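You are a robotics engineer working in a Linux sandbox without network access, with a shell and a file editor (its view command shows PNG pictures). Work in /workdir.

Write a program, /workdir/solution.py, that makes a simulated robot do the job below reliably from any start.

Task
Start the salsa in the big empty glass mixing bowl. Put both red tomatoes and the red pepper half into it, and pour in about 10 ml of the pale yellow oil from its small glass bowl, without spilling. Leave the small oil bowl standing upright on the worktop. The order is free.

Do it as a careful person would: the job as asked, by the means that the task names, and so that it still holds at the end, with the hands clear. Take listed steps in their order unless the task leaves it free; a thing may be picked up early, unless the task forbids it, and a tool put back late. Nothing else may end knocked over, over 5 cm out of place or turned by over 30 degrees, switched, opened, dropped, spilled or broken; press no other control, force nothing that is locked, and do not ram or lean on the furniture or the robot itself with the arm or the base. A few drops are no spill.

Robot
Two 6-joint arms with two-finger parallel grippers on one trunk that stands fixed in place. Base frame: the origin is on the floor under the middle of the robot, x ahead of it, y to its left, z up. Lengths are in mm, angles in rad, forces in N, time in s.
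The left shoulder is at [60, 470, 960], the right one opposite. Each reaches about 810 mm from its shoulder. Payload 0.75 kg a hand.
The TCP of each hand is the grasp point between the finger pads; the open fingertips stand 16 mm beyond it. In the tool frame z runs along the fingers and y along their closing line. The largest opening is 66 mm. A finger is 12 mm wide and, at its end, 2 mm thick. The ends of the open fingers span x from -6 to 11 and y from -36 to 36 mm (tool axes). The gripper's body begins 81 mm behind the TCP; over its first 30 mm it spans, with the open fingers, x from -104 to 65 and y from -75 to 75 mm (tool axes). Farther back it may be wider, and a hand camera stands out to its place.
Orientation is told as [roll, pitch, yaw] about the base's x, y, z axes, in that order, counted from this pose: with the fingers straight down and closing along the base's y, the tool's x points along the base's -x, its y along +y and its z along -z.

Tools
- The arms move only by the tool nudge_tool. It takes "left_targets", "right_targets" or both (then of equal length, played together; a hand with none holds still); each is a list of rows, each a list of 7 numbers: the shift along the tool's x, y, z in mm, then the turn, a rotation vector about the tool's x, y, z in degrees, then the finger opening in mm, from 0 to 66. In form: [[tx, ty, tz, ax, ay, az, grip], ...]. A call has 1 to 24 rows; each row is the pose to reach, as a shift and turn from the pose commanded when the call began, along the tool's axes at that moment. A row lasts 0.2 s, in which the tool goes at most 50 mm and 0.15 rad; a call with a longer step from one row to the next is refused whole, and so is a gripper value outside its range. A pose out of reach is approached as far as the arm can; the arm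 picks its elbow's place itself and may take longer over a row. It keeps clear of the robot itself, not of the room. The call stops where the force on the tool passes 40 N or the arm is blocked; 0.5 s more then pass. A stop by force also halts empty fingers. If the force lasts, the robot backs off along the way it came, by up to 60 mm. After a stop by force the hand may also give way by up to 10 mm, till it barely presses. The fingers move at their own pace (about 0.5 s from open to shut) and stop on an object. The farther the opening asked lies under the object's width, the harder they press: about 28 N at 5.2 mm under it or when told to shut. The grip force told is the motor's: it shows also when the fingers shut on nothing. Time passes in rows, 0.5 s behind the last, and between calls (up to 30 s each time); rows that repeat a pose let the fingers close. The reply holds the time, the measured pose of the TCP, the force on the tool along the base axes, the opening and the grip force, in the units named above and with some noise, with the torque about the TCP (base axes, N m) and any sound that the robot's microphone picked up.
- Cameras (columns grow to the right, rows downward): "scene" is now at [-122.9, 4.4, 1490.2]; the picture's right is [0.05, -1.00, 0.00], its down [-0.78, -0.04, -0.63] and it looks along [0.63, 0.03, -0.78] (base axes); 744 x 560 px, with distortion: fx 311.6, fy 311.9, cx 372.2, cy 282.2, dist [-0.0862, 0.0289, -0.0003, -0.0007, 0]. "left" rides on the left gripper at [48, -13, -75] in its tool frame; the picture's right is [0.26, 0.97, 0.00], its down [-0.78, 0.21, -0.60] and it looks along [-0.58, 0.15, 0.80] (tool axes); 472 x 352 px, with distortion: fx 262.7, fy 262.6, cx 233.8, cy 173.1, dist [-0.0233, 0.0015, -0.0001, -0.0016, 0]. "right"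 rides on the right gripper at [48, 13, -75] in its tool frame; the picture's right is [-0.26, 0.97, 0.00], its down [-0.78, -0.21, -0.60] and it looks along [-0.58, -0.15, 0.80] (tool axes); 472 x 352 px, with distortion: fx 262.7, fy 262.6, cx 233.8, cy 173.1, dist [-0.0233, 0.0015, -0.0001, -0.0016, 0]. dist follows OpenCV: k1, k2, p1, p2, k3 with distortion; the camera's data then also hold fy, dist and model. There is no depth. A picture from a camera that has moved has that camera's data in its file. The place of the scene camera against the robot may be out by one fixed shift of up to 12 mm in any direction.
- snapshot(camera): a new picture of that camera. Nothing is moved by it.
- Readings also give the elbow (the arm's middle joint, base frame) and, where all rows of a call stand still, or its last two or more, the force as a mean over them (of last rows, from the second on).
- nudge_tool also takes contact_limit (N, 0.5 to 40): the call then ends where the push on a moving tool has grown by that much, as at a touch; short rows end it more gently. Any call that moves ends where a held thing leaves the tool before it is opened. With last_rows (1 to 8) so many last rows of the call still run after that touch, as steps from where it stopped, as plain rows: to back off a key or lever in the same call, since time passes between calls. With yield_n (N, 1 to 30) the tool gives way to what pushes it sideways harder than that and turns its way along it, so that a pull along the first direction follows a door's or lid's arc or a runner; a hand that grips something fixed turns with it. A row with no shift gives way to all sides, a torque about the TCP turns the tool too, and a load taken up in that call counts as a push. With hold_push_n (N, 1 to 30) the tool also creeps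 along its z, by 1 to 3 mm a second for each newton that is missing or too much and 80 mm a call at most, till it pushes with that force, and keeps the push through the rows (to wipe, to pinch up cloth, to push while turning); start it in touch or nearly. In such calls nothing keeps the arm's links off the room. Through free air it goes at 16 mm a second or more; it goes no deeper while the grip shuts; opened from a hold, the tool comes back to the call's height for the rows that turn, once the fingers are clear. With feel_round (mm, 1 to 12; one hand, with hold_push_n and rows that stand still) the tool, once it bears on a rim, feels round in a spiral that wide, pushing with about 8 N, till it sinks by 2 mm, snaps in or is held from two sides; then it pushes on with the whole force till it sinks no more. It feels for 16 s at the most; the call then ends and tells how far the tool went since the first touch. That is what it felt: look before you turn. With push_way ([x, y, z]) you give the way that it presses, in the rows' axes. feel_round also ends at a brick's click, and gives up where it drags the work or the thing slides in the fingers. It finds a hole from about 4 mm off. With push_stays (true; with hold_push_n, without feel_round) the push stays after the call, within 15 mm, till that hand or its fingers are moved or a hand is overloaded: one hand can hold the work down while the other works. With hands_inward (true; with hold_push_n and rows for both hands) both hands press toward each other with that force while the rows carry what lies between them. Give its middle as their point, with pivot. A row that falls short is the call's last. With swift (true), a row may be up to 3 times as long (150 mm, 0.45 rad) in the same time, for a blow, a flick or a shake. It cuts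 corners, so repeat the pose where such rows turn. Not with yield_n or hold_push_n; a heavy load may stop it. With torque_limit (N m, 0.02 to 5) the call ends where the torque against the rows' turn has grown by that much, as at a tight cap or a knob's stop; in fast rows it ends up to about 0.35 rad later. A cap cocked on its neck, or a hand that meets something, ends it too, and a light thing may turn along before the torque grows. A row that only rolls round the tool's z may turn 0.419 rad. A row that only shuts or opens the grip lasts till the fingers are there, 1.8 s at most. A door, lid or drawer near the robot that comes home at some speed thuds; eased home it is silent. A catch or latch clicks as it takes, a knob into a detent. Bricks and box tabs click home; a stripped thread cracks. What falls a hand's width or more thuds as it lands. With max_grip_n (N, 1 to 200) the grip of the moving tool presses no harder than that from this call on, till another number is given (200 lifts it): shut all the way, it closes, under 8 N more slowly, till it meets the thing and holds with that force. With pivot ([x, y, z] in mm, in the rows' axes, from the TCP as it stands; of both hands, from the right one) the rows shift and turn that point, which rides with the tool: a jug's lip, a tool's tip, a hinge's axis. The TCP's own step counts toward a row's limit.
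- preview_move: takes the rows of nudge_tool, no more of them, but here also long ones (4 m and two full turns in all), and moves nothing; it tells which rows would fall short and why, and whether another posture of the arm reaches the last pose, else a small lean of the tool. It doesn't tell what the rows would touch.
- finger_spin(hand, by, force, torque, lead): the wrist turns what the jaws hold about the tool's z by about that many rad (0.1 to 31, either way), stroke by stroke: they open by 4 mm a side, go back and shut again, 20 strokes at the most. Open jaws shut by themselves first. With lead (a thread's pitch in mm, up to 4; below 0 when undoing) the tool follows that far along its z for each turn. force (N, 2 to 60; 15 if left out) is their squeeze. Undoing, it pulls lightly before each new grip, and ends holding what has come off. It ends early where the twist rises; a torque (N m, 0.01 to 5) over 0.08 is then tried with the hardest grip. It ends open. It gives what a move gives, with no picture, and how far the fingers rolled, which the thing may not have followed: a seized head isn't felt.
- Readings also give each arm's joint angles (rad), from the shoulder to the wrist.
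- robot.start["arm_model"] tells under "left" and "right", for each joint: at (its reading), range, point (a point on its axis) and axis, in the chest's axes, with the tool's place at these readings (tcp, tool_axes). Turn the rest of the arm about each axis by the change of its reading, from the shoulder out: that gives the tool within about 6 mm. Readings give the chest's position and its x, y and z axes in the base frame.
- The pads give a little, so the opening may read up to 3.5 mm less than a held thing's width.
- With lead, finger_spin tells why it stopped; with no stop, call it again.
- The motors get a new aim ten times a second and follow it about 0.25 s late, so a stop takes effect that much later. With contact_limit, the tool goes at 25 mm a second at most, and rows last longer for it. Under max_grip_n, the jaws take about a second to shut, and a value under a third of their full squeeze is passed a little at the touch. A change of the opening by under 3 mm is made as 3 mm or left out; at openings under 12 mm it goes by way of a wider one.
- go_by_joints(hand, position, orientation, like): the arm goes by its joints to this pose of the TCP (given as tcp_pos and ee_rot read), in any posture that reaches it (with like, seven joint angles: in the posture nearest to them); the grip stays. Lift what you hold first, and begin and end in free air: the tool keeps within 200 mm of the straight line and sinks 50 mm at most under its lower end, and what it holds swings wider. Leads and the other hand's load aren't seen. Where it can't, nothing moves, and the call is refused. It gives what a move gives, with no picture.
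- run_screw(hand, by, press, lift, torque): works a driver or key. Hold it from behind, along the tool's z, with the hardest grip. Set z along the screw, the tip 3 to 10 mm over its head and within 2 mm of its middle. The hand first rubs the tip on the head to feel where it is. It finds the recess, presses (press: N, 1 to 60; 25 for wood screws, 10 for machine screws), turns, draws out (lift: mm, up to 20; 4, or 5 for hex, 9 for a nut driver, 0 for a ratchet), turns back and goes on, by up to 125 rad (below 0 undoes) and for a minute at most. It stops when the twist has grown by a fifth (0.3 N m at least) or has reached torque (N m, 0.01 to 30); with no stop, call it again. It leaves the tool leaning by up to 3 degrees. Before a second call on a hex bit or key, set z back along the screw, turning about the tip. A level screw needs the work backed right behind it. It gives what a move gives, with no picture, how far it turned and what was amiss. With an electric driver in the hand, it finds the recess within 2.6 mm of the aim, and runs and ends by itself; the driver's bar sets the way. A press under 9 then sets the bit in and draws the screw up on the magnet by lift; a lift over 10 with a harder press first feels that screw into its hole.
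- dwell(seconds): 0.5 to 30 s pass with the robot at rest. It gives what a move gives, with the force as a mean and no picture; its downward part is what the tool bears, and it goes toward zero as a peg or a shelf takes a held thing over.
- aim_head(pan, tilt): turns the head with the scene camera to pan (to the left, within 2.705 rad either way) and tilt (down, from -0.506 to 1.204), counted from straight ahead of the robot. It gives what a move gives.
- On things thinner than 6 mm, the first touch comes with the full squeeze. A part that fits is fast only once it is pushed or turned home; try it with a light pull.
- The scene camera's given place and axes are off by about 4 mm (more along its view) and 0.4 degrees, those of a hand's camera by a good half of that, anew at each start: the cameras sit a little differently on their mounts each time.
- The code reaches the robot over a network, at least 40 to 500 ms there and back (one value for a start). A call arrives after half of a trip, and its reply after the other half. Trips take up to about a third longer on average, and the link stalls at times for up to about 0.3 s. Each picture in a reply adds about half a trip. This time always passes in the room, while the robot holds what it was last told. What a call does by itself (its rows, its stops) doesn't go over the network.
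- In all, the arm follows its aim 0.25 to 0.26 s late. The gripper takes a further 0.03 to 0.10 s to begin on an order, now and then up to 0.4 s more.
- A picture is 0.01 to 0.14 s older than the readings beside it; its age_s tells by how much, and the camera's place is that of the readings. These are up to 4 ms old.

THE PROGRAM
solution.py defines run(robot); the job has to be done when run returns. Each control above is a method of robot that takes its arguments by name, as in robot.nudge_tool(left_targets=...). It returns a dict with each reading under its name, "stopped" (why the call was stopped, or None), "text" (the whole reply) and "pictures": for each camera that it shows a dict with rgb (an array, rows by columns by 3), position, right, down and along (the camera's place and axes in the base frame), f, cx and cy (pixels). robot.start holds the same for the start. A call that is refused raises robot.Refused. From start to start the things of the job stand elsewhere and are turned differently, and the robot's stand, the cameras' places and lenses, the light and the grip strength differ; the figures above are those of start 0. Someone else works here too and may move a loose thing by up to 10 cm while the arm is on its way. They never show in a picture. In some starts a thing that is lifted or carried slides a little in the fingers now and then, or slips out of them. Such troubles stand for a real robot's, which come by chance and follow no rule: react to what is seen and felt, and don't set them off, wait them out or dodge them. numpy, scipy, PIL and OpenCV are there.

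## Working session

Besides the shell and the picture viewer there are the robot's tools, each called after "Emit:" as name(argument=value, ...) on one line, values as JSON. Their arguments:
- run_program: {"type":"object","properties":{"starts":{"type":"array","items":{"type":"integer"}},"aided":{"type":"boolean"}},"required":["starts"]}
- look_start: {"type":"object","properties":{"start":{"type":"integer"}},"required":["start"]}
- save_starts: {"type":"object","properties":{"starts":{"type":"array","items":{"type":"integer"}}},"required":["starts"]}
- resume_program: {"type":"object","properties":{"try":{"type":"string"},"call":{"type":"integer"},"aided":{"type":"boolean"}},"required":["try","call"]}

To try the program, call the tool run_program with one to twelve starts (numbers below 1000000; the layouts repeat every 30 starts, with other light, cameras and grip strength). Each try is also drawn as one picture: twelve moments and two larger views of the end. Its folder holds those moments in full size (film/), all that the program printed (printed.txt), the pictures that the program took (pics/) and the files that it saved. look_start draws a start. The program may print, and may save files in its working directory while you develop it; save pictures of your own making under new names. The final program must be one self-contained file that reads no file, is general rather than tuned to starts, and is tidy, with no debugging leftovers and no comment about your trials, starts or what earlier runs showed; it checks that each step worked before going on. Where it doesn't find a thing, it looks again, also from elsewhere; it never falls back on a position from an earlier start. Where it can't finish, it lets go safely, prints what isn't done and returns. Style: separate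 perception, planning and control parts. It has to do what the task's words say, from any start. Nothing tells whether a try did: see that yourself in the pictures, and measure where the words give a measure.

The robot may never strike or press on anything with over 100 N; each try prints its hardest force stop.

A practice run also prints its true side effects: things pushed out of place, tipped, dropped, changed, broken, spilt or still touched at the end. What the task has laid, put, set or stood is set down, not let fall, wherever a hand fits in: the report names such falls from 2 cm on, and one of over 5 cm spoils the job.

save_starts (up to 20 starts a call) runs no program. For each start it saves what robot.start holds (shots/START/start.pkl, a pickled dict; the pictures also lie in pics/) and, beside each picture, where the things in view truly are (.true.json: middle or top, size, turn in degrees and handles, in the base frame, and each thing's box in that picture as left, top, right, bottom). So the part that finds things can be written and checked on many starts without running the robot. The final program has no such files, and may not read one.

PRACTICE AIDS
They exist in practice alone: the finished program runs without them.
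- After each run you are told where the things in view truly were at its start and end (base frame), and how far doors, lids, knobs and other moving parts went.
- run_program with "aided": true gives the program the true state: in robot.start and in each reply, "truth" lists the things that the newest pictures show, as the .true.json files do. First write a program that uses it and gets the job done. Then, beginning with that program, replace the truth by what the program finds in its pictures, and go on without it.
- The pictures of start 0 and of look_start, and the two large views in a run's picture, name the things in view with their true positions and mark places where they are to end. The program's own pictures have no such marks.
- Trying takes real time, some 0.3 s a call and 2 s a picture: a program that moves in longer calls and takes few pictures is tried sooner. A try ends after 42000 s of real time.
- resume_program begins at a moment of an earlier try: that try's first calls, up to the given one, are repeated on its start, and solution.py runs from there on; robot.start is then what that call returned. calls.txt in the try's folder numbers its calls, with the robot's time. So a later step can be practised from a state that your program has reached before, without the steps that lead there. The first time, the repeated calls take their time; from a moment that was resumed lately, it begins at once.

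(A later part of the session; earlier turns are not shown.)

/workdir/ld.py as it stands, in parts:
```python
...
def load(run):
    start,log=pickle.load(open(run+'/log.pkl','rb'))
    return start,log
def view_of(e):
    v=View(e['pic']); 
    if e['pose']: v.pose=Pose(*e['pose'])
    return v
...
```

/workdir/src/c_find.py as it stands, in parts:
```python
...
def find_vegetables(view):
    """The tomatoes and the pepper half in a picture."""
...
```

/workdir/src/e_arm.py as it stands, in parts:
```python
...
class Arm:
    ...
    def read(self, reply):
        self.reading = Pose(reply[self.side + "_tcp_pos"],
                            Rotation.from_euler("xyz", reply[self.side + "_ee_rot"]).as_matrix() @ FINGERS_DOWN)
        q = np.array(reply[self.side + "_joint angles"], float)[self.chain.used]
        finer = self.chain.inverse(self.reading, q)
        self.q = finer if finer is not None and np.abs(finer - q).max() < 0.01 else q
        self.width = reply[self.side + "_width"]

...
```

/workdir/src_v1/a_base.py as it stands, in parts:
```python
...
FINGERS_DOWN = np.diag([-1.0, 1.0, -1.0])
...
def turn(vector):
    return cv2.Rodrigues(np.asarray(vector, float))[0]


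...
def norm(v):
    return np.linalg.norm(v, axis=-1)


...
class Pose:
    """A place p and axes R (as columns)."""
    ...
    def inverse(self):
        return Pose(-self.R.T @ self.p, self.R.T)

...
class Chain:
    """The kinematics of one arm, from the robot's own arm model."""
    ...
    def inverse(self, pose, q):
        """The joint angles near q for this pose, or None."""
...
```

```bash
cd /workdir; cat src/c_find.py src/x_dbg.py ex9.py; cat t46.py
```

```text
# ---------------------------------------------------------------- perception: the things of the job

ZONE = np.array([[200.0, -540.0], [830.0, 480.0]])     # the part of the worktop that the hands can reach
MOVED = 130.0                                          # how far a thing may have been moved between two looks
TOMATO_RADIUS = 23.5
PEPPER_HEIGHT = 29.0
BIG_RIM, BIG_HEIGHT = 102.0, 98.0
SMALL_RIM, SMALL_HEIGHT = 39.5, 38.0


def in_zone(point):
    return bool(np.all(point[:2] > ZONE[0]) and np.all(point[:2] < ZONE[1]))


def in_sight(view, centre):
    return view.shows(centre + 42 * heading(np.arange(16)[None] * np.pi / 8)).mean() > 0.8


def disc_kernel(inner, outer, step):
    n = int(outer / step) + 1
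    x, y = np.mgrid[-n:n + 1, -n:n + 1] * step
    return x, y, ((np.hypot(x, y) >= inner) & (np.hypot(x, y) <= outer)).astype(np.float32)


def convolve(image, kernel):
    return cv2.filter2D(image.astype(np.float32), -1, kernel, borderType=cv2.BORDER_CONSTANT)


def fit_circle(points, centre, radius, scale):
    fit = least_squares(lambda x: norm(points[:, :2] - x[:2]) - x[2], [centre[0], centre[1], radius],
                        loss="cauchy", f_scale=scale)
    return at_height(fit.x, centre[2]), fit.x[2], np.abs(fit.fun)


def find_mixing_bowl(views, last=None):
    """The middle of the big bowl's foot, from the edges that run round its rim; or None. Where it was last is favoured."""
    step = 2.0
    points = plane_grid(ZONE[0] - BIG_RIM, ZONE[1] + BIG_RIM, step, TOP + BIG_HEIGHT)
    x, y, _ = disc_kernel(0, BIG_RIM + 8, step)
    ring = np.exp(-0.5 * ((np.hypot(x, y) - BIG_RIM) / 2.5) ** 2)
    ring /= ring.sum()
    twice = 2 * np.arctan2(y, x)
    score, cover = 0.0, 0.0
    for view in views:
        seen = cv2.erode(view.shows(points).astype(np.uint8), np.ones((3, 3), np.uint8)) > 0
        if not seen.any():
            continue
        grey = blur(view.grey, max(0.3, 0.4 * step * view.f / (view.pose.p[2] - TOP)))
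        gx, gy = np.gradient(blur(view.sample(grey, points, cv2.INTER_CUBIC), 0.5))
        energy = blur(gx * gx + gy * gy, 1)
        weight = seen / (energy + 2 * np.median(energy[seen]) + 1e-9)
        score += convolve(blur(gx * gx - gy * gy, 1) * weight, ring * np.cos(twice))
        score += convolve(blur(2 * gx * gy, 1) * weight, ring * np.sin(twice))
        cover += convolve(seen, ring)
    if not np.any(cover):
        return None
    score /= np.maximum(cover, 0.8 * cover.max())
    if last is not None:
        distance = norm((points - last)[..., :2])
        score += 0.08 * (distance < 7) - 0.1 * (distance > MOVED)
    best = np.unravel_index(score.argmax(), score.shape)
    rival = score[norm(points - points[best]) > 30].max()
    return at_height(points[best], TOP) if score[best] > max(0.25, 1.2 * rival) else None


def spot_oil(view, not_at, last=None):
    """Roughly where a pale yellow disc lies on bare worktop, near where it was last and outside the given circles; or None."""
    step = 2.0
    points = plane_grid(ZONE[0] - 60, ZONE[1] + 60, step, TOP + 15)
    seen = view.shows(points)
    if not seen.any():
        return None
    tint = view.sample(blur(view.tint, 1), points)
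    tint -= masked_blur(tint, seen & (np.abs(tint - np.median(tint[seen])) < 0.05), 30)
    oily = np.clip(tint / 0.06, 0, 1) * seen

    def share(mask, inner, outer):
        kernel = disc_kernel(inner, outer, step)[2]
        return convolve(mask, kernel) / np.maximum(convolve(seen, kernel), 0.6 * kernel.sum())

    score = share(oily * (tint < 0.3), 0, 27) - 2 * share(oily, 38, 60)
    for centre, radius in not_at:
        score[norm((points - centre)[..., :2]) < radius] = 0
    if last is not None:
        score[norm(points - last) > MOVED] = 0
    best = np.unravel_index(score.argmax(), score.shape)
    return points[best] if score[best] > 0.45 and in_zone(points[best]) else None


def oil_level(radius):
    """The oil's height over the small bowl's foot when its surface has this radius."""
    return 16.1 + (radius - 32.45) / 0.68


def oil_volume(radius):
    return 28.0 + np.pi * (radius ** 3 - 32.45 ** 3) / (3 * 0.68) / 1000


def oil_edge(view, centre, radius, reach):
    """Points near the circle where the oil's tint ends."""
    angles, step = np.linspace(0, 2 * np.pi, 120, endpoint=False), 0.2
    offsets = np.arange(-reach - 2, reach + 2, step)
    points = centre + heading(angles)[:, None] * (radius + offsets)[:, None]
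    tint = np.pad(view.sample(view.tint, points), ((6, 6), (0, 0)), mode="wrap")
    fall = -np.gradient(cv2.GaussianBlur(tint, (0, 0), sigmaX=3, sigmaY=1)[6:-6], axis=1) / step
    edge = []
    for angle, row, seen in zip(angles, fall, view.shows(points)):
        k = 10 + row[10:-10].argmax()
        if seen[max(k - 8, 0):k + 9].all() and row[k] > max(0.012, row[k - 1], row[k + 1]):
            edge.append(centre + heading(angle) * (radius + offsets[k] + step * peak_offset(*row[k - 1:k + 2])))
    return np.reshape(edge, (-1, 3))


def measure_oil(view, rough, scale):
    """The standing small bowl's foot, the radius of the oil in it, and the share of its edge that was seen; or None."""
    centre, radius = rough, 31.0
    for reach in (9, 4, 2, 1.5):
        centre = view.on_plane(view.project(centre), TOP + scale * oil_level(radius / scale))
        edge = oil_edge(view, centre, radius, reach)
        if len(edge) < 30:
            return None
        centre, radius, misses = fit_circle(edge, centre, radius, reach / 6)
        if not 22 < radius < 38:
            return None
    share = np.sum(misses < 0.5) / 120
    return (at_height(centre, TOP), radius, share) if share > 0.3 else None


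class Vegetable:
    """A red thing: its kind, its middle, and its outline from above."""

    def __init__(self, kind, centre, outline):
        self.kind, self.centre, self.outline = kind, centre, outline


def redness(view):
    ratio = blur(np.log((view.rgb[..., 0] + 8) / (view.rgb[..., 1] + 8)), 0.6)
    return ratio - np.median(ratio[view.free > 0])


def red_patches(view, points):
    """Which of a grid's points look red."""
    red = view.sample(redness(view), points) > 0.55
    return cv2.morphologyEx(red.astype(np.uint8), cv2.MORPH_OPEN, np.ones((3, 3), np.uint8)) > 0


def round_things(outline, tolerance):
    """The middles of tomato-sized circles that follow most of their length along a flat outline."""
    found = []
    for start in outline[::max(1, len(outline) // 10)]:
        guess = at_height(start + TOMATO_RADIUS * unit(outline.mean(0) - start), 0)
        near = outline[norm(outline - guess[:2]) < 1.35 * TOMATO_RADIUS]
        centre, radius, _ = fit_circle(near, guess, TOMATO_RADIUS, tolerance)
        rim = outline[np.abs(norm(outline - centre[:2]) - radius) < tolerance] - centre[:2]
        sectors = len(set(np.floor(np.arctan2(rim[:, 1], rim[:, 0]) / (np.pi / 12))))
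        if sectors >= 17 and abs(radius - TOMATO_RADIUS) < 3.5 and all(norm(centre - other) > 20 for other in found):
            found.append(centre)
    return found


def find_vegetables(view):
    """The tomatoes and the pepper half in a picture."""
    ratio, found = redness(view), []
    mask = cv2.morphologyEx((ratio > 0.55).astype(np.uint8), cv2.MORPH_OPEN, np.ones((3, 3), np.uint8))
    mask = cv2.morphologyEx(mask, cv2.MORPH_CLOSE, np.ones((3, 3), np.uint8))
    for contour in cv2.findContours(mask, cv2.RETR_EXTERNAL, cv2.CHAIN_APPROX_NONE)[0]:
        pixels = contour[:, 0].astype(float)
        centre = view.on_plane(pixels.mean(0), TOP + 22)
        if len(pixels) < 16 or not in_zone(centre):
            continue
        pixels += 0.5 * unit(pixels - pixels.mean(0) + 1e-6)
        # The outline as seen square on, in mm at the thing's distance.
        sight, rays = unit(centre - view.pose.p), view.rays(pixels)
        across = unit(np.cross(sight, view.pose.R[:, 1]))
        frame = Pose(centre, np.column_stack([across, np.cross(sight, across), sight]))
        flat = frame.inner(view.pose.p + rays * (norm(centre - view.pose.p) / (rays @ sight))[:, None])[:, :2]
        size = np.sqrt(cv2.contourArea(flat.astype(np.float32)) / np.pi)
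        around = view.on_plane(view.project(frame.outer(np.c_[1.3 * flat, np.zeros(len(flat))])), TOP)[None]
        seen = view.shows(around)
        if not 18 < size < 45 or not seen.any() or np.percentile(view.sample(ratio, around)[seen], 30) > 0.2:
            continue
        balls = round_things(flat, 0.7 + 0.25 * norm(centre - view.pose.p) / view.f)
        if len(balls) == 2 or (balls and size < 1.13 * TOMATO_RADIUS):
            for ball in balls:
                middle = view.on_plane(view.project(frame.outer(ball)), TOP + 22)
                found.append(Vegetable("tomato", middle, middle + TOMATO_RADIUS * heading(np.arange(24) * np.pi / 12)))
        elif size > 24:
            outline = view.on_plane(pixels, TOP + PEPPER_HEIGHT)
            # From aside the near flank shows below the cut face; take it off the outline.
            away = unit(at_height(sight, 0))
            facing = np.clip(-2 * unit(outline - outline.mean(0)) @ away, 0, 1)
            outline += facing[:, None] * away * 24 * (-1 / sight[2] - 1)
            moments = cv2.moments(outline[:, :2].astype(np.float32))
            middle = np.array([moments["m10"] / moments["m00"], moments["m01"] / moments["m00"], TOP + PEPPER_HEIGHT])
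            found.append(Vegetable("pepper half", middle, outline))
    return found


def vegetable_shift(view, points):
    """How far, on the level, a red thing lies from these points on its skin; None if it is not near them."""
    centre, reach, half = points.mean(0), 16, 56
    grid = plane_grid(centre - half - reach, centre + half + reach + 0.5, 1.0, centre[2])
    red = red_patches(view, grid)
    evidence = red.astype(np.float32) - (view.shows(grid) & ~red)
    outline = (view.on_plane(view.project(points), centre[2]) - centre + half)[:, 1::-1]
    expected = cv2.fillConvexPoly(np.zeros((2 * half + 1,) * 2, np.float32), cv2.convexHull(np.round(outline).astype(np.int32)), 1)
    pattern = 2 * expected - cv2.dilate(expected, cv2.getStructuringElement(cv2.MORPH_ELLIPSE, (13, 13)))
    fit = blur(cv2.matchTemplate(evidence, pattern, cv2.TM_CCORR), 1.5)
    best = np.array(np.unravel_index(fit.argmax(), fit.shape))
    seen = cv2.matchTemplate(np.abs(evidence), np.abs(pattern), cv2.TM_CCORR)[tuple(best)]
    if fit.max() < 0.55 * seen or seen < 0.35 * expected.sum() or np.abs(best - reach).max() == reach:
        return None
    return at_height(best - reach, 0)


def bowl_contents(view, bowl):
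    """The red area in the mixing bowl, and the middles of balls that cover it, counted from the bowl's foot."""
    points = plane_grid(bowl - 90, bowl + 90, 2.0, TOP + 28)
    red = red_patches(view, points) & (norm((points - bowl)[..., :2]) < 80)
    depth, balls = 2 * cv2.distanceTransform(red.astype(np.uint8), cv2.DIST_L2, 5), []
    while depth.max() > 12:
        balls.append(points[np.unravel_index(blur(depth, 1).argmax(), depth.shape)] - bowl)
        depth[norm(points - bowl - balls[-1]) < 26] = 0
    return 4.0 * red.sum(), balls


class Survey:
    """Where the things of the job are, by the newest pictures that show them."""

    def __init__(self, robot):
        self.robot = robot
        robot.aim_head(pan=0.0, tilt=0.75)
        self.scene = self.from_head()
        self.worktop = Worktop(self.scene)
        self.bowl, self.oil, self.vegetables, self.not_oil = None, None, [], []

    def from_head(self):
        return View(self.robot.snapshot(camera="scene")["pictures"]["scene"])

    def update(self, *hand_views, holding=None):
        """Takes in a new picture from the head, and those given. Tells whether they show the mixing bowl."""
        self.scene = self.from_head()
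        views = [*hand_views, self.scene]
        bowl = find_mixing_bowl(views if self.bowl is None else views[-1:], self.bowl)
        if bowl is not None:
            self.bowl = bowl
        if self.bowl is not None and holding != "oil bowl":
            self.update_oil(views)
        if self.bowl is not None and holding in (None, "oil bowl"):
            self.update_vegetables(views)
        return bowl is not None

    def update_oil(self, views):
        not_at = [(self.bowl, BIG_RIM)] + [(spot, 40) for spot in self.not_oil]
        spots = (spot_oil(view, not_at, self.oil) for view in views if self.oil is None or in_sight(view, self.oil))
        self.oil = next((spot for spot in spots if spot is not None), self.oil)

    def update_vegetables(self, views):
        hidden = [thing for thing in self.vegetables if not any(in_sight(view, thing.centre) for view in views)]
        self.vegetables = []
        for thing in sum(map(find_vegetables, views), []) + hidden:
            outside = norm((thing.centre - self.bowl)[:2]) > 78
            if outside and all(norm(thing.centre - other.centre) > 35 for other in self.vegetables):
                self.vegetables.append(thing)


import pickle, time, traceback
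np.set_printoptions(suppress=True, precision=2, linewidth=200)
LOG=[]; CALLS=[]
class Rec:
    def __init__(s,r): s.r=r; s.start=r.start; s.Refused=r.Refused; s.n=0; s.t=0; s.truth=r.start.get('truth')
    def __getattr__(s,name):
        f=getattr(s.r,name)
        def g(**kw):
            if s.n>int(LIMIT): raise KeyboardInterrupt('too many calls')
            rep=f(**kw); s.n+=1; s.t=rep.get('t',s.t)
            if 'truth' in rep: s.truth=rep['truth']
            if name in('nudge_tool','dwell'):
                s.rep=rep; CALLS.append((s.n,name,kw,{k:v for k,v in rep.items() if k not in('pictures','text','truth')}))
                for line in rep['text'].split('\n'):
                    if line and not line.startswith(('t:','left_','right_','chest','head','left joints','right joints','truth')) and 'stops so far' not in line: print('  [%d] TEXT'%s.n,line[:120])
            if name=='snapshot': s.pic=rep['pictures'][kw['camera']]
            return rep
        return g
LIMIT=400
def PR(p): return (p.p,p.R)
def keep(robot,tag,view,**kw):
    LOG.append(dict(tag=tag,n=robot.n,t=robot.t,pic=robot.pic,pose=PR(view.pose),truth=robot.truth,**kw))
def caller():
    return '/'.join(f.name for f in traceback.extract_stack()[:-2] if f.name in vars(Job) and f.name not in('repeat',))
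_go,_look,_scene,_take,_let,_update=Arm.go,Arm.look,Survey.from_head,Arm.take,Arm.let_go,Survey.update
def go(arm,*poses,**kw):
    n=arm.robot.n; _go(arm,*poses,**kw); a=arm.pose; b=poses[-1]; r=arm.robot.rep
    print('[%d %.0fs] go'%(arm.robot.n,arm.robot.t),caller().split('/')[-1],arm.side[0],b.p.round(),'lean %.2f'%np.arccos(-b.R[2,2]),'sp %.0f'%arm.planner.spare_reach(a),'calls',arm.robot.n-n,'err',(a.p-b.p).round(1),np.degrees(turn_of(a.R@b.R.T)).round(1),'w',arm.width,'F %.0f'%norm(np.array(r[arm.side+'_contact_force'])))
def look(arm,W):
    e=arm.calibration.camera(arm.q); v=_look(arm,W)
    print('[%d] look'%arm.robot.n,arm.side[0],v.located,'upd',(v.pose.p-e.p).round(1),np.degrees(turn_of(v.pose.R@e.R.T)).round(1),'scale %.4f+-%.4f'%(arm.calibration.scale(),arm.calibration.cov[12,12]**.5))
    keep(arm.robot,caller(),v,side=arm.side,tool=PR(arm.pose),q=arm.q,width=arm.width,x=arm.calibration.x.copy(),located=v.located,holds=arm.holds,shape=arm.grasp.shape if arm.holds else None)
    return v
def scene(s):
    v=_scene(s); keep(s.robot,'scene '+caller(),v,side='scene'); return v
def take(arm,*a):
    try: _take(arm,*a)
    finally: print('[%d] TAKE'%arm.robot.n,a[0],arm.width,arm.robot.rep[arm.side+'_finger_force'])
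def let(arm,o):
    w=arm.width; _let(arm,o); print('[%d] LETGO'%arm.robot.n,w,'->',arm.width)
def update(s,*a,**k):
    r=_update(s,*a,**k); print('   survey',r,'bowl',None if s.bowl is None else s.bowl[:2],'oil',None if s.oil is None else s.oil[:2].round(),[(t.kind[:3],*map(int,t.centre[:2].round())) for t in s.vegetables]); return r
Arm.go,Arm.look,Survey.from_head,Arm.take,Arm.let_go,Survey.update=go,look,scene,take,let,update
def spy(name,show=lambda r,a:r,owner=None):
    f=getattr(owner,name) if owner else globals()[name]
    def g(*a,**k):
        r=f(*a,**k); print('  ',name,None if r is None else show(r,a)); return r
    if owner: setattr(owner,name,g)
    else: globals()[name]=g
spy('measure_oil',lambda r,a:'%s %.2f ml share %.2f'%(r[0][:2],oil_volume(r[1]/a[2]),r[2])); spy('vegetable_shift'); spy('bowl_contents',lambda r,a:(r[0],[b[:2] for b in r[1]])); spy('pouring_tilt',lambda r,a:np.degrees(r))
spy('release',lambda r,a:'fall %.0f at %s'%(r.fall,(r.pose.outer(a[3]).mean(0)-a[1].bowl).round()),Planner)
_run=run
def run(robot):
    robot=Rec(robot)
    try: _run(robot)
    except KeyboardInterrupt as e: print(e)
    finally: pickle.dump((robot.start,LOG),open('log.pkl','wb')); pickle.dump(CALLS,open('calls.pkl','wb'))

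LIMIT=90
def peek(arm,tag):
    v=View(arm.robot.snapshot(camera=arm.side)['pictures'][arm.side]); v.pose=arm.calibration.camera(arm.q)
    keep(arm.robot,'peek '+tag,v,side=arm.side,tool=PR(arm.pose),q=arm.q,width=arm.width,x=arm.calibration.x.copy(),cam=PR(arm.calibration.camera_on_tool()))
    t=[t for t in (arm.robot.truth or []) if 'oil' in str(t.get('name',t))]
    print('PEEK',tag,arm.width,t)
_take2=Arm.take
def take2(arm,*a):
    peek(arm,'open'); _take2(arm,*a); peek(arm,'taken')
Arm.take=take2
def tip_oil_bowl(self, arm, held):
    LOG.append(dict(tag='held',n=0,held=PR(held))); peek(arm,'lifted')
    pour = self.enter_bowl(arm, lambda: planned(
        arm.planner.pour(self.room(without=self.survey.oil), arm.pose, held, self.pouring_tilt()), "pour"))
    tilt = self.pouring_tilt(); LOG.append(dict(tag='pour',n=0,tilt=tilt,spout=PR(pour.spout),direction=pour.direction,lip=pour.lip)); peek(arm,'17')
    arm.go(*pour.tilting(0.3, tilt - 0.2), step=5, swing=0.015); peek(arm,'onset')
    arm.go(*pour.tilting(tilt-0.2, tilt - 0.04), step=5, swing=0.015); peek(arm,'near')
    arm.go(pour.pose(tilt), step=2, swing=0.006)
    self.robot.dwell(seconds=8); peek(arm,'full')
    arm.go(*arm.rest_of(pour.tilting(tilt, 0.3)), step=5, swing=0.03); peek(arm,'back')
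    self.robot.dwell(seconds=2)
Job.tip_oil_bowl=tip_oil_bowl
def _run(robot):
    job=Job(robot); job.repeat(job.get_bearings,2)
    global SLANTS
    SLANTS=SLANTS[:3]
    try:
        job.pour_oil(); job.gauge_oil(job.oil_arm); print('POURED',job.oil_poured(),job.oil_in_bowl(0),job.oil_in_bowl(-1))
    except Trouble as e: print('TROUBLE',e)
from ld import *
COLLAR=rings([(42,38),(42,29)],180)
def silhouette(v,bowl,count=150):
    px=v.project(bowl.outer(COLLAR)); dirs=heading(np.linspace(np.radians(120),np.radians(350),count))[:,:2]
    hull=cv2.convexHull(px.astype(np.float32))[:,0]; c=hull.mean(0)
    pts=along(np.vstack([hull,hull[:1]]),.5); a=np.arctan2(*(pts-c).T[::-1])%(2*np.pi)
    a=(a-np.radians(90))%(2*np.pi); pts=pts[np.argsort(a)]; a=np.sort(a); pts=pts[(a>np.radians(15))&(a<np.radians(262))]
    s=np.r_[0,np.cumsum(norm(np.diff(pts,axis=0)))]; t=np.arange(0,s[-1],1.)
    P=np.c_[np.interp(t,s,pts[:,0]),np.interp(t,s,pts[:,1])]
    T=unit(np.gradient(cv2.GaussianBlur(P,(1,0),sigmaX=0.01,sigmaY=4,borderType=cv2.BORDER_REPLICATE),axis=0)); N=T[:,::-1]*[1,-1]
    return P,N
if __name__=='__main__':
  ims=[]
  for run in sys.argv[2:]:
    start,log=load('runs/'+run)
    held=Pose(*[e for e in log if e['tag']=='held'][0]['held'])
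    row=[]
    for e in log:
        if e['tag'] in ['peek '+t for t in sys.argv[1].split(',')] or (e['tag'].endswith('enter_bowl') and e['side']=='right'):
            v=view_of(e); bowl=Pose(*e['tool'])@held; P,N=silhouette(v,bowl)
            G=(P[None]+N[None]*np.arange(14,-16,-.4)[:,None,None]).astype(np.float32)
            st=cv2.remap(v.rgb,G[...,0],G[...,1],cv2.INTER_CUBIC)
            st=np.uint8(255*np.clip(st/np.percentile(st,98),0,1)**.8)[...,::-1].copy(); st[35,::6]=(0,255,0)
            ims.append(label(cv2.copyMakeBorder(cv2.resize(st,(440,75)),0,4,0,4,0),run[2:3]+run[9:]))
  tile(ims,len(sys.argv[1].split(','))+1)
```

```bash
cd /workdir; grep -h POURED runs/042_start*/printed.txt; ls runs | grep ^042; grep -E "look|measure_oil|pouring_tilt" runs/042_start33/printed.txt | cut -c1-150; python3 -c "
import json
for t in json.load(open('shots/33/pics/000_scene.true.json')) if isinstance(json.load(open('shots/33/pics/000_scene.true.json')),list) else json.load(open('shots/33/pics/000_scene.true.json'))['things']: print(t)" | cut -c1-260; cat ld.py
```

```text
POURED 9.778424820036573 28.280930359186723 18.50250553915015
POURED 10.481010205121422 27.127799526359134 16.646789321237712
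POURED 8.287399860553599 28.72634631949185 20.43894645893825
POURED 10.359930573221956 28.164656500546595 17.80472592732464
POURED 6.8358138389228 30.16286052852279 23.32704668959999
POURED 6.630046860806701 28.522283554528357 21.892236693721657
POURED 8.86701491421476 28.78705304150733 19.92003812729257
POURED 9.92439846643001 28.03541507264468 18.11101660621467
POURED 9.163515322917313 28.738770335046816 19.575255012129503
042_start0
042_start22
042_start3
042_start30
042_start33
042_start35
042_start37
042_start41
042_start46
042_start49
[3] look r True upd [-6.2  1.6 -0.1] [3.9 2.2 1.6] scale 1.0028+-0.0116
[4] look l True upd [-8.   0.4 -2.3] [ 0.3 -2.6  3.4] scale 1.0012+-0.0116
[6 10s] go look_at r [ 598. -306. 1044.] lean 0.54 sp 58 calls 1 err [2.4 0.  1.2] [-0.1 -0.   0. ] w 65.9 F 25
[7] look r True upd [ 0.3 -7.   2.2] [-0.5 -0.2 -0.1] scale 0.9913+-0.0034
   measure_oil [ 639.96 -272.55] 30.10 ml share 0.93
[9 13s] go look_at r [ 598. -306. 1044.] lean 0.54 sp 58 calls 1 err [2.2 0.1 1.5] [-0.1 -0.5  0.1] w 65.9 F 20
[10] look r True upd [ 1.3  0.5 -0.7] [0.1 0.1 0.1] scale 0.9915+-0.0033
   measure_oil [ 639.91 -272.97] 30.39 ml share 1.00
   pouring_tilt 40.18865883810869
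[15] look r True upd [1.7 1.1 0.5] [ 0.  -0.2  0.2] scale 0.9914+-0.0031
   measure_oil [ 640.22 -273.49] 28.28 ml share 0.57
[21] look r True upd [ 0.2 -0.7 -0.9] [ 0.1 -0.  -0.1] scale 0.9915+-0.0031
   measure_oil [ 639.34 -273.37] 27.70 ml share 0.39
   pouring_tilt 40.191798483064524
[29] look r True upd [ 0.4 -0.7  0.7] [ 0.1 -0.1 -0.1] scale 0.9924+-0.0028
   pouring_tilt 40.30753185288982
[47] look r True upd [ 0.3 -0.8 -0.6] [-0.1 -0.1  0. ] scale 0.9924+-0.0027
[56 108s] go look_at r [ 598. -306. 1044.] lean 0.54 sp 60 calls 2 err [-1.1  1.2 -3.1] [-0.2  0.7  0.1] w 65.9 F 11
[57] look r True upd [ 0.5 -0.4 -0.2] [ 0.   0.1 -0.1] scale 0.9922+-0.0027
   measure_oil [ 640.62 -273.  ] 23.39 ml share 0.97
[59 110s] go look_at r [ 598. -306. 1044.] lean 0.54 sp 59 calls 1 err [-0.5 -1.   0.4] [ 0.1  0.2 -0.1] w 65.9 F 7
[60] look r True upd [0.6 0.4 0.1] [0.1 0.  0.1] scale 0.9922+-0.0027
   measure_oil [ 640.39 -273.24] 23.25 ml share 0.95
{'name': 'tomato', 'centre': [614.0, 163.0, 923.0], 'corners': [[632.0, 146.0, 922.0], [631.0, 179.0, 924.0], [597.0, 182.0, 921.0], [597.0, 144.0, 921.0]], 'top_z': 944.0, 'box': [292, 256, 313, 276]}
{'name': 'glass mixing bowl', 'centre': [576.0, -34.0, 949.0], 'size': [210.0, 210.0, 99.0], 'yaw': 177.0, 'tilt': 0, 'foot_top_z': [900.0, 999.0], 'box': [337, 225, 431, 299]}
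{'name': 'tomato', 'centre': [714.0, 257.0, 921.0], 'corners': [[736.0, 270.0, 920.0], [699.0, 278.0, 921.0], [693.0, 244.0, 920.0], [727.0, 236.0, 922.0]], 'top_z': 944.0, 'box': [263, 233, 282, 252]}
{'name': 'red pepper half', 'centre': [527.0, -253.0, 916.0], 'size': [66.0, 63.0, 31.0], 'yaw': -63.0, 'tilt': 0, 'foot_top_z': [900.0, 931.0], 'box': [461, 279, 492, 303]}
{'name': 'oil bowl', 'centre': [652.0, -276.0, 919.0], 'size': [87.0, 87.0, 38.0], 'yaw': 51.0, 'tilt': 0, 'foot_top_z': [900.0, 938.0], 'box': [460, 242, 495, 269]}
{'name': 'speckled worktop', 'top': [890.0, 50.0, 900.0], 'size': [2120.0, 840.0], 'yaw': -90.0, 'box': [-4, 161, 746, 330]}
import pickle,sys,os,glob
for f in sorted(glob.glob('/workdir/src/[a-d]_*.py')): exec(open(f).read())
np.set_printoptions(suppress=True,linewidth=200,precision=2)
def load(run):
    start,log=pickle.load(open(run+'/log.pkl','rb'))
    return start,log
def view_of(e):
    v=View(e['pic']); 
    if e['pose']: v.pose=Pose(*e['pose'])
    return v
def bgr(v): return np.uint8(v.rgb[:,:,::-1]).copy()
def tile(ims,cols,out='v/m.png'):
    H=max(i.shape[0] for i in ims); W=max(i.shape[1] for i in ims)
    ims=[i if i.ndim==3 else cv2.cvtColor(i,cv2.COLOR_GRAY2BGR) for i in ims]
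    ims=[cv2.copyMakeBorder(i,0,H-i.shape[0],0,W-i.shape[1],0) for i in ims]
    while len(ims)%cols: ims.append(np.zeros_like(ims[0]))
    cv2.imwrite(out,np.vstack([np.hstack(ims[i:i+cols]) for i in range(0,len(ims),cols)]))
def label(im,s): cv2.putText(im,str(s),(4,16),0,.5,(0,255,0),1); return im
```

```bash
cd /workdir; cat > t47.py <<'EOF'
from ld import *
import re,json
for run in sys.argv[1:]:
    start,log=load(run); n=int(run.split('start')[1]); txt=open(run+'/printed.txt').read()
    m=re.findall(r'measure_oil \[.*?\] ([\d.]+) ml share ([\d.]+)',txt)
    tilt=re.findall(r'pouring_tilt ([\d.]+)',txt); sc=re.findall(r'scale ([\d.]+)\+',txt)
    f='shots/%d/pics/000_scene.true.json'%n
    s=''
    if os.path.exists(f):
        T=json.load(open(f)); T=T if isinstance(T,list) else T['things']
        e=[e for e in log if e.get('side')=='scene'][0]; v=view_of(e)
        A=[];B=[]
        for th in find_vegetables(v):
            if th.kind!='tomato': continue
            t=min([t for t in T if t['name']=='tomato'],key=lambda t:norm(np.array(t['centre'])-th.centre))
            A.append(t['centre'][:2]);B.append(th.centre[:2])
        o=re.findall(r'measure_oil \[(.*?)\]',txt)[1].split(); B.append(list(map(float,o))); A.append([t for t in T if t['name']=='oil bowl'][0]['centre'][:2])
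        A=np.array(A)@[1,1j];B=np.array(B)@[1,1j];A-=A.mean();B-=B.mean();k=(B*A.conj()).sum()/(A*A.conj()).sum()
        s='true scale %.4f res %.1f span %.0f'%(abs(k),abs(B-k*A).max(),abs(A).max())
    print(run[5:],' '.join('%s(%s)'%x for x in m),'tilt %.1f'%float(tilt[-1]),'sc',sc[-1],s)
EOF
python3 t47.py runs/042_start*
```

```text
042_start0 27.94(0.83) 27.80(0.88) 28.37(0.62) 28.31(0.48) 18.56(0.92) 18.46(0.96) tilt 41.9 sc 0.9973 true scale 0.9978 res 1.2 span 368
042_start22 26.54(0.97) 26.48(0.96) 26.93(0.51) 27.45(0.51) 16.75(0.99) 16.54(0.98) tilt 42.9 sc 0.9962 true scale 0.9950 res 1.9 span 307
042_start3 28.21(0.98) 28.26(1.00) 28.02(0.68) 28.06(0.44) 20.35(1.00) 20.56(0.95) tilt 41.7 sc 0.9860 true scale 0.9854 res 1.0 span 324
042_start30 28.37(0.87) 28.68(0.90) 28.74(0.62) 28.00(0.51) 17.74(0.86) 17.85(0.89) tilt 42.0 sc 1.0096 true scale 1.0118 res 1.1 span 368
042_start33 30.10(0.93) 30.39(1.00) 28.28(0.57) 27.70(0.39) 23.39(0.97) 23.25(0.95) tilt 40.3 sc 0.9922 true scale 0.9967 res 0.2 span 324
042_start35 28.02(0.90) 28.07(0.95) 28.30(0.65) 28.77(0.52) 21.77(0.97) 22.02(0.97) tilt 41.7 sc 0.9967 true scale 0.9957 res 0.6 span 326
042_start37 29.17(0.75) 28.82(0.75) 28.66(0.98) 28.82(0.63) 28.44(0.49) 19.87(0.89) 19.97(0.89) tilt 41.5 sc 0.9986 true scale 0.9985 res 2.0 span 406
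042_start41 27.39(0.95) 27.22(0.98) 27.84(0.67) 28.65(0.53) 18.16(1.00) 18.05(0.97) tilt 42.2 sc 0.9891 true scale 0.9873 res 1.0 span 299
042_start46 28.37(0.96) 27.92(0.98) 28.86(0.68) 28.64(0.49) 19.58(0.96) 19.55(0.95) tilt 41.5 sc 0.9931 true scale 0.9950 res 0.3 span 365
042_start49 28.51(1.00) 28.80(0.94) 28.68(0.65) 27.35(0.49) tilt 41.6 sc 1.0021 true scale 1.0021 res 0.5 span 358
```

```bash
cd /workdir; cat t45.py; python3 t45.py runs/042_start33 22 52 | cut -c1-170
```

```text
from ld import *
run=sys.argv[1]; start,log=load(run); C=pickle.load(open(run+'/calls.pkl','rb'))
np.set_printoptions(precision=1)
chest=Pose(start["chest position"], Rotation.from_matrix(np.array(start["chest axes"]).T).as_matrix())
ch=Chain(start['arm_model']['right'],chest)
def rd(r):
    p=Pose(r['right_tcp_pos'],Rotation.from_euler('xyz',r['right_ee_rot']).as_matrix()@FINGERS_DOWN)
    q=np.array(r['right_joint angles'])[ch.used]; f=ch.inverse(p,q); return p,(q if f is None else f)
aim,q=rd(start); qc=q
for n,name,kw,rep in C:
    p,q2=rd(rep); lastd=np.zeros(6); rows=kw.get('right_targets')
    if rows:
        P=[aim@Pose(r[:3],turn(np.radians(r[3:6]))) for r in rows]; Q=[qc]
        for a in P:
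            s=ch.inverse(a,Q[-1]); Q.append(Q[-1] if s is None else s)
        aim=P[-1]; qc=Q[-1]; lastd=Q[-1]-Q[max(0,len(Q)-4)]
        if rep['stopped']: aim=p; qc=q2
    if int(sys.argv[2])<=n<=int(sys.argv[3]): print('%3d %5.1f %-5s r%2d'%(n,rep['t'],name[:5],len(rows or [])),'moved',(1000*(q2-q)).round().astype(int),'lastcmd',(1000*lastd).round().astype(int),'cmd-q',(1000*(qc-q2)).round(),'dz %.1f'%(p.p[2]-ch.forward(q)[0].p[2]),'cmd-p',aim.p-p.p)
    q=q2
 23  34.6 nudge r 3 moved [ 0 -1  2 -2 -2  0] lastcmd [0 0 0 0 0 0] cmd-q [  2. -27.   9.   5.  -4.   6.] dz 0.1 cmd-p [-1.5  1.5 13.3]
 25  36.8 nudge r 6 moved [  3  -3 -38  -1  35  -6] lastcmd [  0  -3 -10   0  10  -2] cmd-q [ -1. -36.   4.   8. -11.  -2.] dz 13.4 cmd-p [ 0.3  1.3 20.4]
 26  40.1 nudge r12 moved [  -5 -193  -11   17  206  -41] lastcmd [  0 -18 -12   1  29  -5] cmd-q [ -1. -51.  10.   5.  -7.  -0.] dz 101.4 cmd-p [-5.2 -2.3 25.1]
 28  45.2 nudge r20 moved [ 408  118 -196   68   66 -208] lastcmd [ 22  24 -41   5  16 -15] cmd-q [-0. -4. -7.  9. -4.  0.] dz -2.3 cmd-p [-0.3  2.   4.7]
 31  50.0 nudge r14 moved [ -64   22   46  205 -298  -29] lastcmd [ -5   3   3  21 -27  -6] cmd-q [ -5. -10.   7.  15. -16.  -6.] dz -5.2 cmd-p [ 1.2 -0.1  5.4]
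 32  51.5 nudge r 4 moved [  1   0 -15   0  -4   2] lastcmd [ -2  -5 -17   5  -3  -5] cmd-q [ -9. -57.   5.  20. -16. -13.] dz 6.9 cmd-p [-1.6 -4.7 36.1]
 35  56.2 nudge r16 moved [ -44 -125  247  185 -255 -103] lastcmd [ -3  -7  16  17 -18 -11] cmd-q [ -9. -53.  16.  25. -14. -19.] dz 10.2 cmd-p [-2.7 -6.1 28.7]
 37  60.0 nudge r14 moved [ -42  -69  171  249 -177 -189] lastcmd [ -3  -5  13  25 -14 -19] cmd-q [ -3. -48.  14.  17. -13.  -9.] dz 2.4 cmd-p [-3.7 -4.7 26.5]
 39  62.7 nudge r 9 moved [ -3 -12  42  67 -42 -56] lastcmd [  0  -1   6  12  -6 -10] cmd-q [ -4. -46.   6.  19.  -7.  -8.] dz -2.5 cmd-p [-3.1 -4.3 27.5]
 40  71.4 dwell r 0 moved [ 0 -5  4  1 -3 -1] lastcmd [0 0 0 0 0 0] cmd-q [ -4. -41.   2.  18.  -4.  -6.] dz 1.7 cmd-p [-2.7 -3.6 25.8]
 42  75.6 nudge r16 moved [  85  200 -443 -501  474  340] lastcmd [  7  22 -44 -25  43  11] cmd-q [ 0. -3. -8. 12. -0.  2.] dz -13.5 cmd-p [-1.1  1.9  5.4]
 44  78.5 dwell r 0 moved [ 0  2 -6  1  3 -2] lastcmd [0 0 0 0 0 0] cmd-q [ 0. -6. -2. 11. -4.  5.] dz 0.5 cmd-p [-1.2  1.5  4.9]
 45  81.4 nudge r11 moved [  68   -8  -52 -204  299   39] lastcmd [  8  -1  -4 -24  36   1] cmd-q [ -2. -52.   3.   7.  -1.   0.] dz -1.8 cmd-p [-4.  -4.1 29.5]
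 46  86.1 nudge r20 moved [-407 -121  186  -64  -44  202] lastcmd [-25   7 -12  -3   6  10] cmd-q [-2. -8.  5. -0. -7.  4.] dz 6.4 cmd-p [ 0.4 -1.   3.3]
 48  90.2 nudge r13 moved [  -2  179   42  -17 -228   41] lastcmd [  0  23  -6  -2 -18   4] cmd-q [ 2.  4. -8. -3. -4.  6.] dz -102.8 cmd-p [1.8 2.1 0.9]
 49  91.3 nudge r 2 moved [  4  17 -14  -7   5   2] lastcmd [  3  11 -11  -3   7   3] cmd-q [ 1. -2. -5.  1. -2.  7.] dz -5.0 cmd-p [0.8 1.5 2.9]
 50  93.4 nudge r 7 moved [  1   3  25  -5 -32  12] lastcmd [ 0  0  8  0 -8  2] cmd-q [-1. -4. 14.  5. -8.  4.] dz -8.9 cmd-p [-1.5 -0.2 -2.5]
 51  94.9 nudge r 4 moved [ -4  -3   3  17  -3 -13] lastcmd [ -5 -51   6  20  -2 -13] cmd-q [  0. -49.  18.   4.  -8.   3.] dz 0.3 cmd-p [-2.3  0.1 23.6]
 52  96.4 nudge r 4 moved [  3  -1   4 -18   1  14] lastcmd [ 3  0  4 -9  0  7] cmd-q [  2. -48.  18.   2.  -8.   3.] dz -0.4 cmd-p [-2.5  0.6 22.8]
```

```bash
cd /workdir; cat > t48.py <<'EOF'
from ld import *
np.set_printoptions(precision=0)
for run in sys.argv[1:]:
  start,log=load(run); C=pickle.load(open(run+'/calls.pkl','rb'))
  chest=Pose(start["chest position"], Rotation.from_matrix(np.array(start["chest axes"]).T).as_matrix())
  for side in ('right','left'):
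    ch=Chain(start['arm_model'][side],chest)
    def rd(r):
        p=Pose(r[side+'_tcp_pos'],Rotation.from_euler('xyz',r[side+'_ee_rot']).as_matrix()@FINGERS_DOWN)
        q=np.array(r[side+'_joint angles'])[ch.used]; f=ch.inverse(p,q); return p,(q if f is None else f)
    aim,q=rd(start); qc=q; D=[]
    for n,name,kw,rep in C:
        p,q2=rd(rep); rows=kw.get(side+'_targets')
        if rows:
            P=[aim@Pose(r[:3],turn(np.radians(r[3:6]))) for r in rows]; Q=[qc]
            for a in P:
                s=ch.inverse(a,Q[-1]); Q.append(Q[-1] if s is None else s)
            aim=P[-1]; qc=Q[-1]; lastd=Q[-1]-Q[max(0,len(Q)-4)]
            if rep['stopped']: aim=p; qc=q2
            elif len(rows)>7: D.append((lastd,qc-q2))
        q=q2
    if len(D)<6: continue
    D=1000*np.array(D); out=''
    for j in range(6):
        a=D[D[:,0,j]>5,1,j]; b=D[D[:,0,j]<-5,1,j]
        out+=' | %4.0f±%2.0f'%((np.median(a)+np.median(b))/2,(np.median(a)-np.median(b))/2) if len(a) and len(b) else ' |        '
    print('%-12s'%run[5:],side[0],out)
EOF
python3 t48.py runs/042_start* runs/026_start* 2>&1 | tail -20
```

```text
042_start0   r  |    0± 3 |  -10±18 |   -3± 8 |    0± 3 |    0± 3 |    3± 4
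042_start22  r  |    3± 0 |  -13±20 |   -1± 6 |   -4± 4 |   -1± 5 |    2± 3
042_start3   r  |   -3± 2 |  -24±23 |    5± 8 |   10± 5 |   -8± 4 |   -1± 5
042_start30  r  |   -2± 3 |  -19±18 |   -1± 9 |   11± 2 |   -4± 4 |   -1± 2
042_start33  r  |   -2± 2 |  -26±25 |    6± 9 |   11± 4 |   -8± 5 |   -2± 5
042_start35  r  |   -4± 3 |  -22±20 |   -1± 5 |   11± 5 |   -4± 2 |   -1± 4
042_start37  r  |   -2± 4 |  -15±14 |    0± 9 |   11± 5 |   -5± 5 |   -1± 4
042_start41  r  |   -3± 2 |  -24±20 |    3± 8 |   10± 5 |   -7± 5 |    1± 3
042_start46  r  |    2± 0 |   -9±17 |   -4± 8 |   -4± 5 |    1± 5 |    2± 2
026_start0   r  |    6±-0 |   -9±15 |    0± 7 |   -7± 1 |   -1± 3 |    3± 5
026_start0   l  |   -2± 2 |   -8± 8 |   -3± 6 |    5± 0 |   -2± 4 |   -3± 4
026_start22  r  |    4± 1 |   -8±14 |   -3± 3 |   -8± 1 |    0± 3 |    3± 4
026_start22  l  |   -2± 1 |  -12±14 |   -0± 3 |    5± 2 |   -2± 4 |   -2± 2
```

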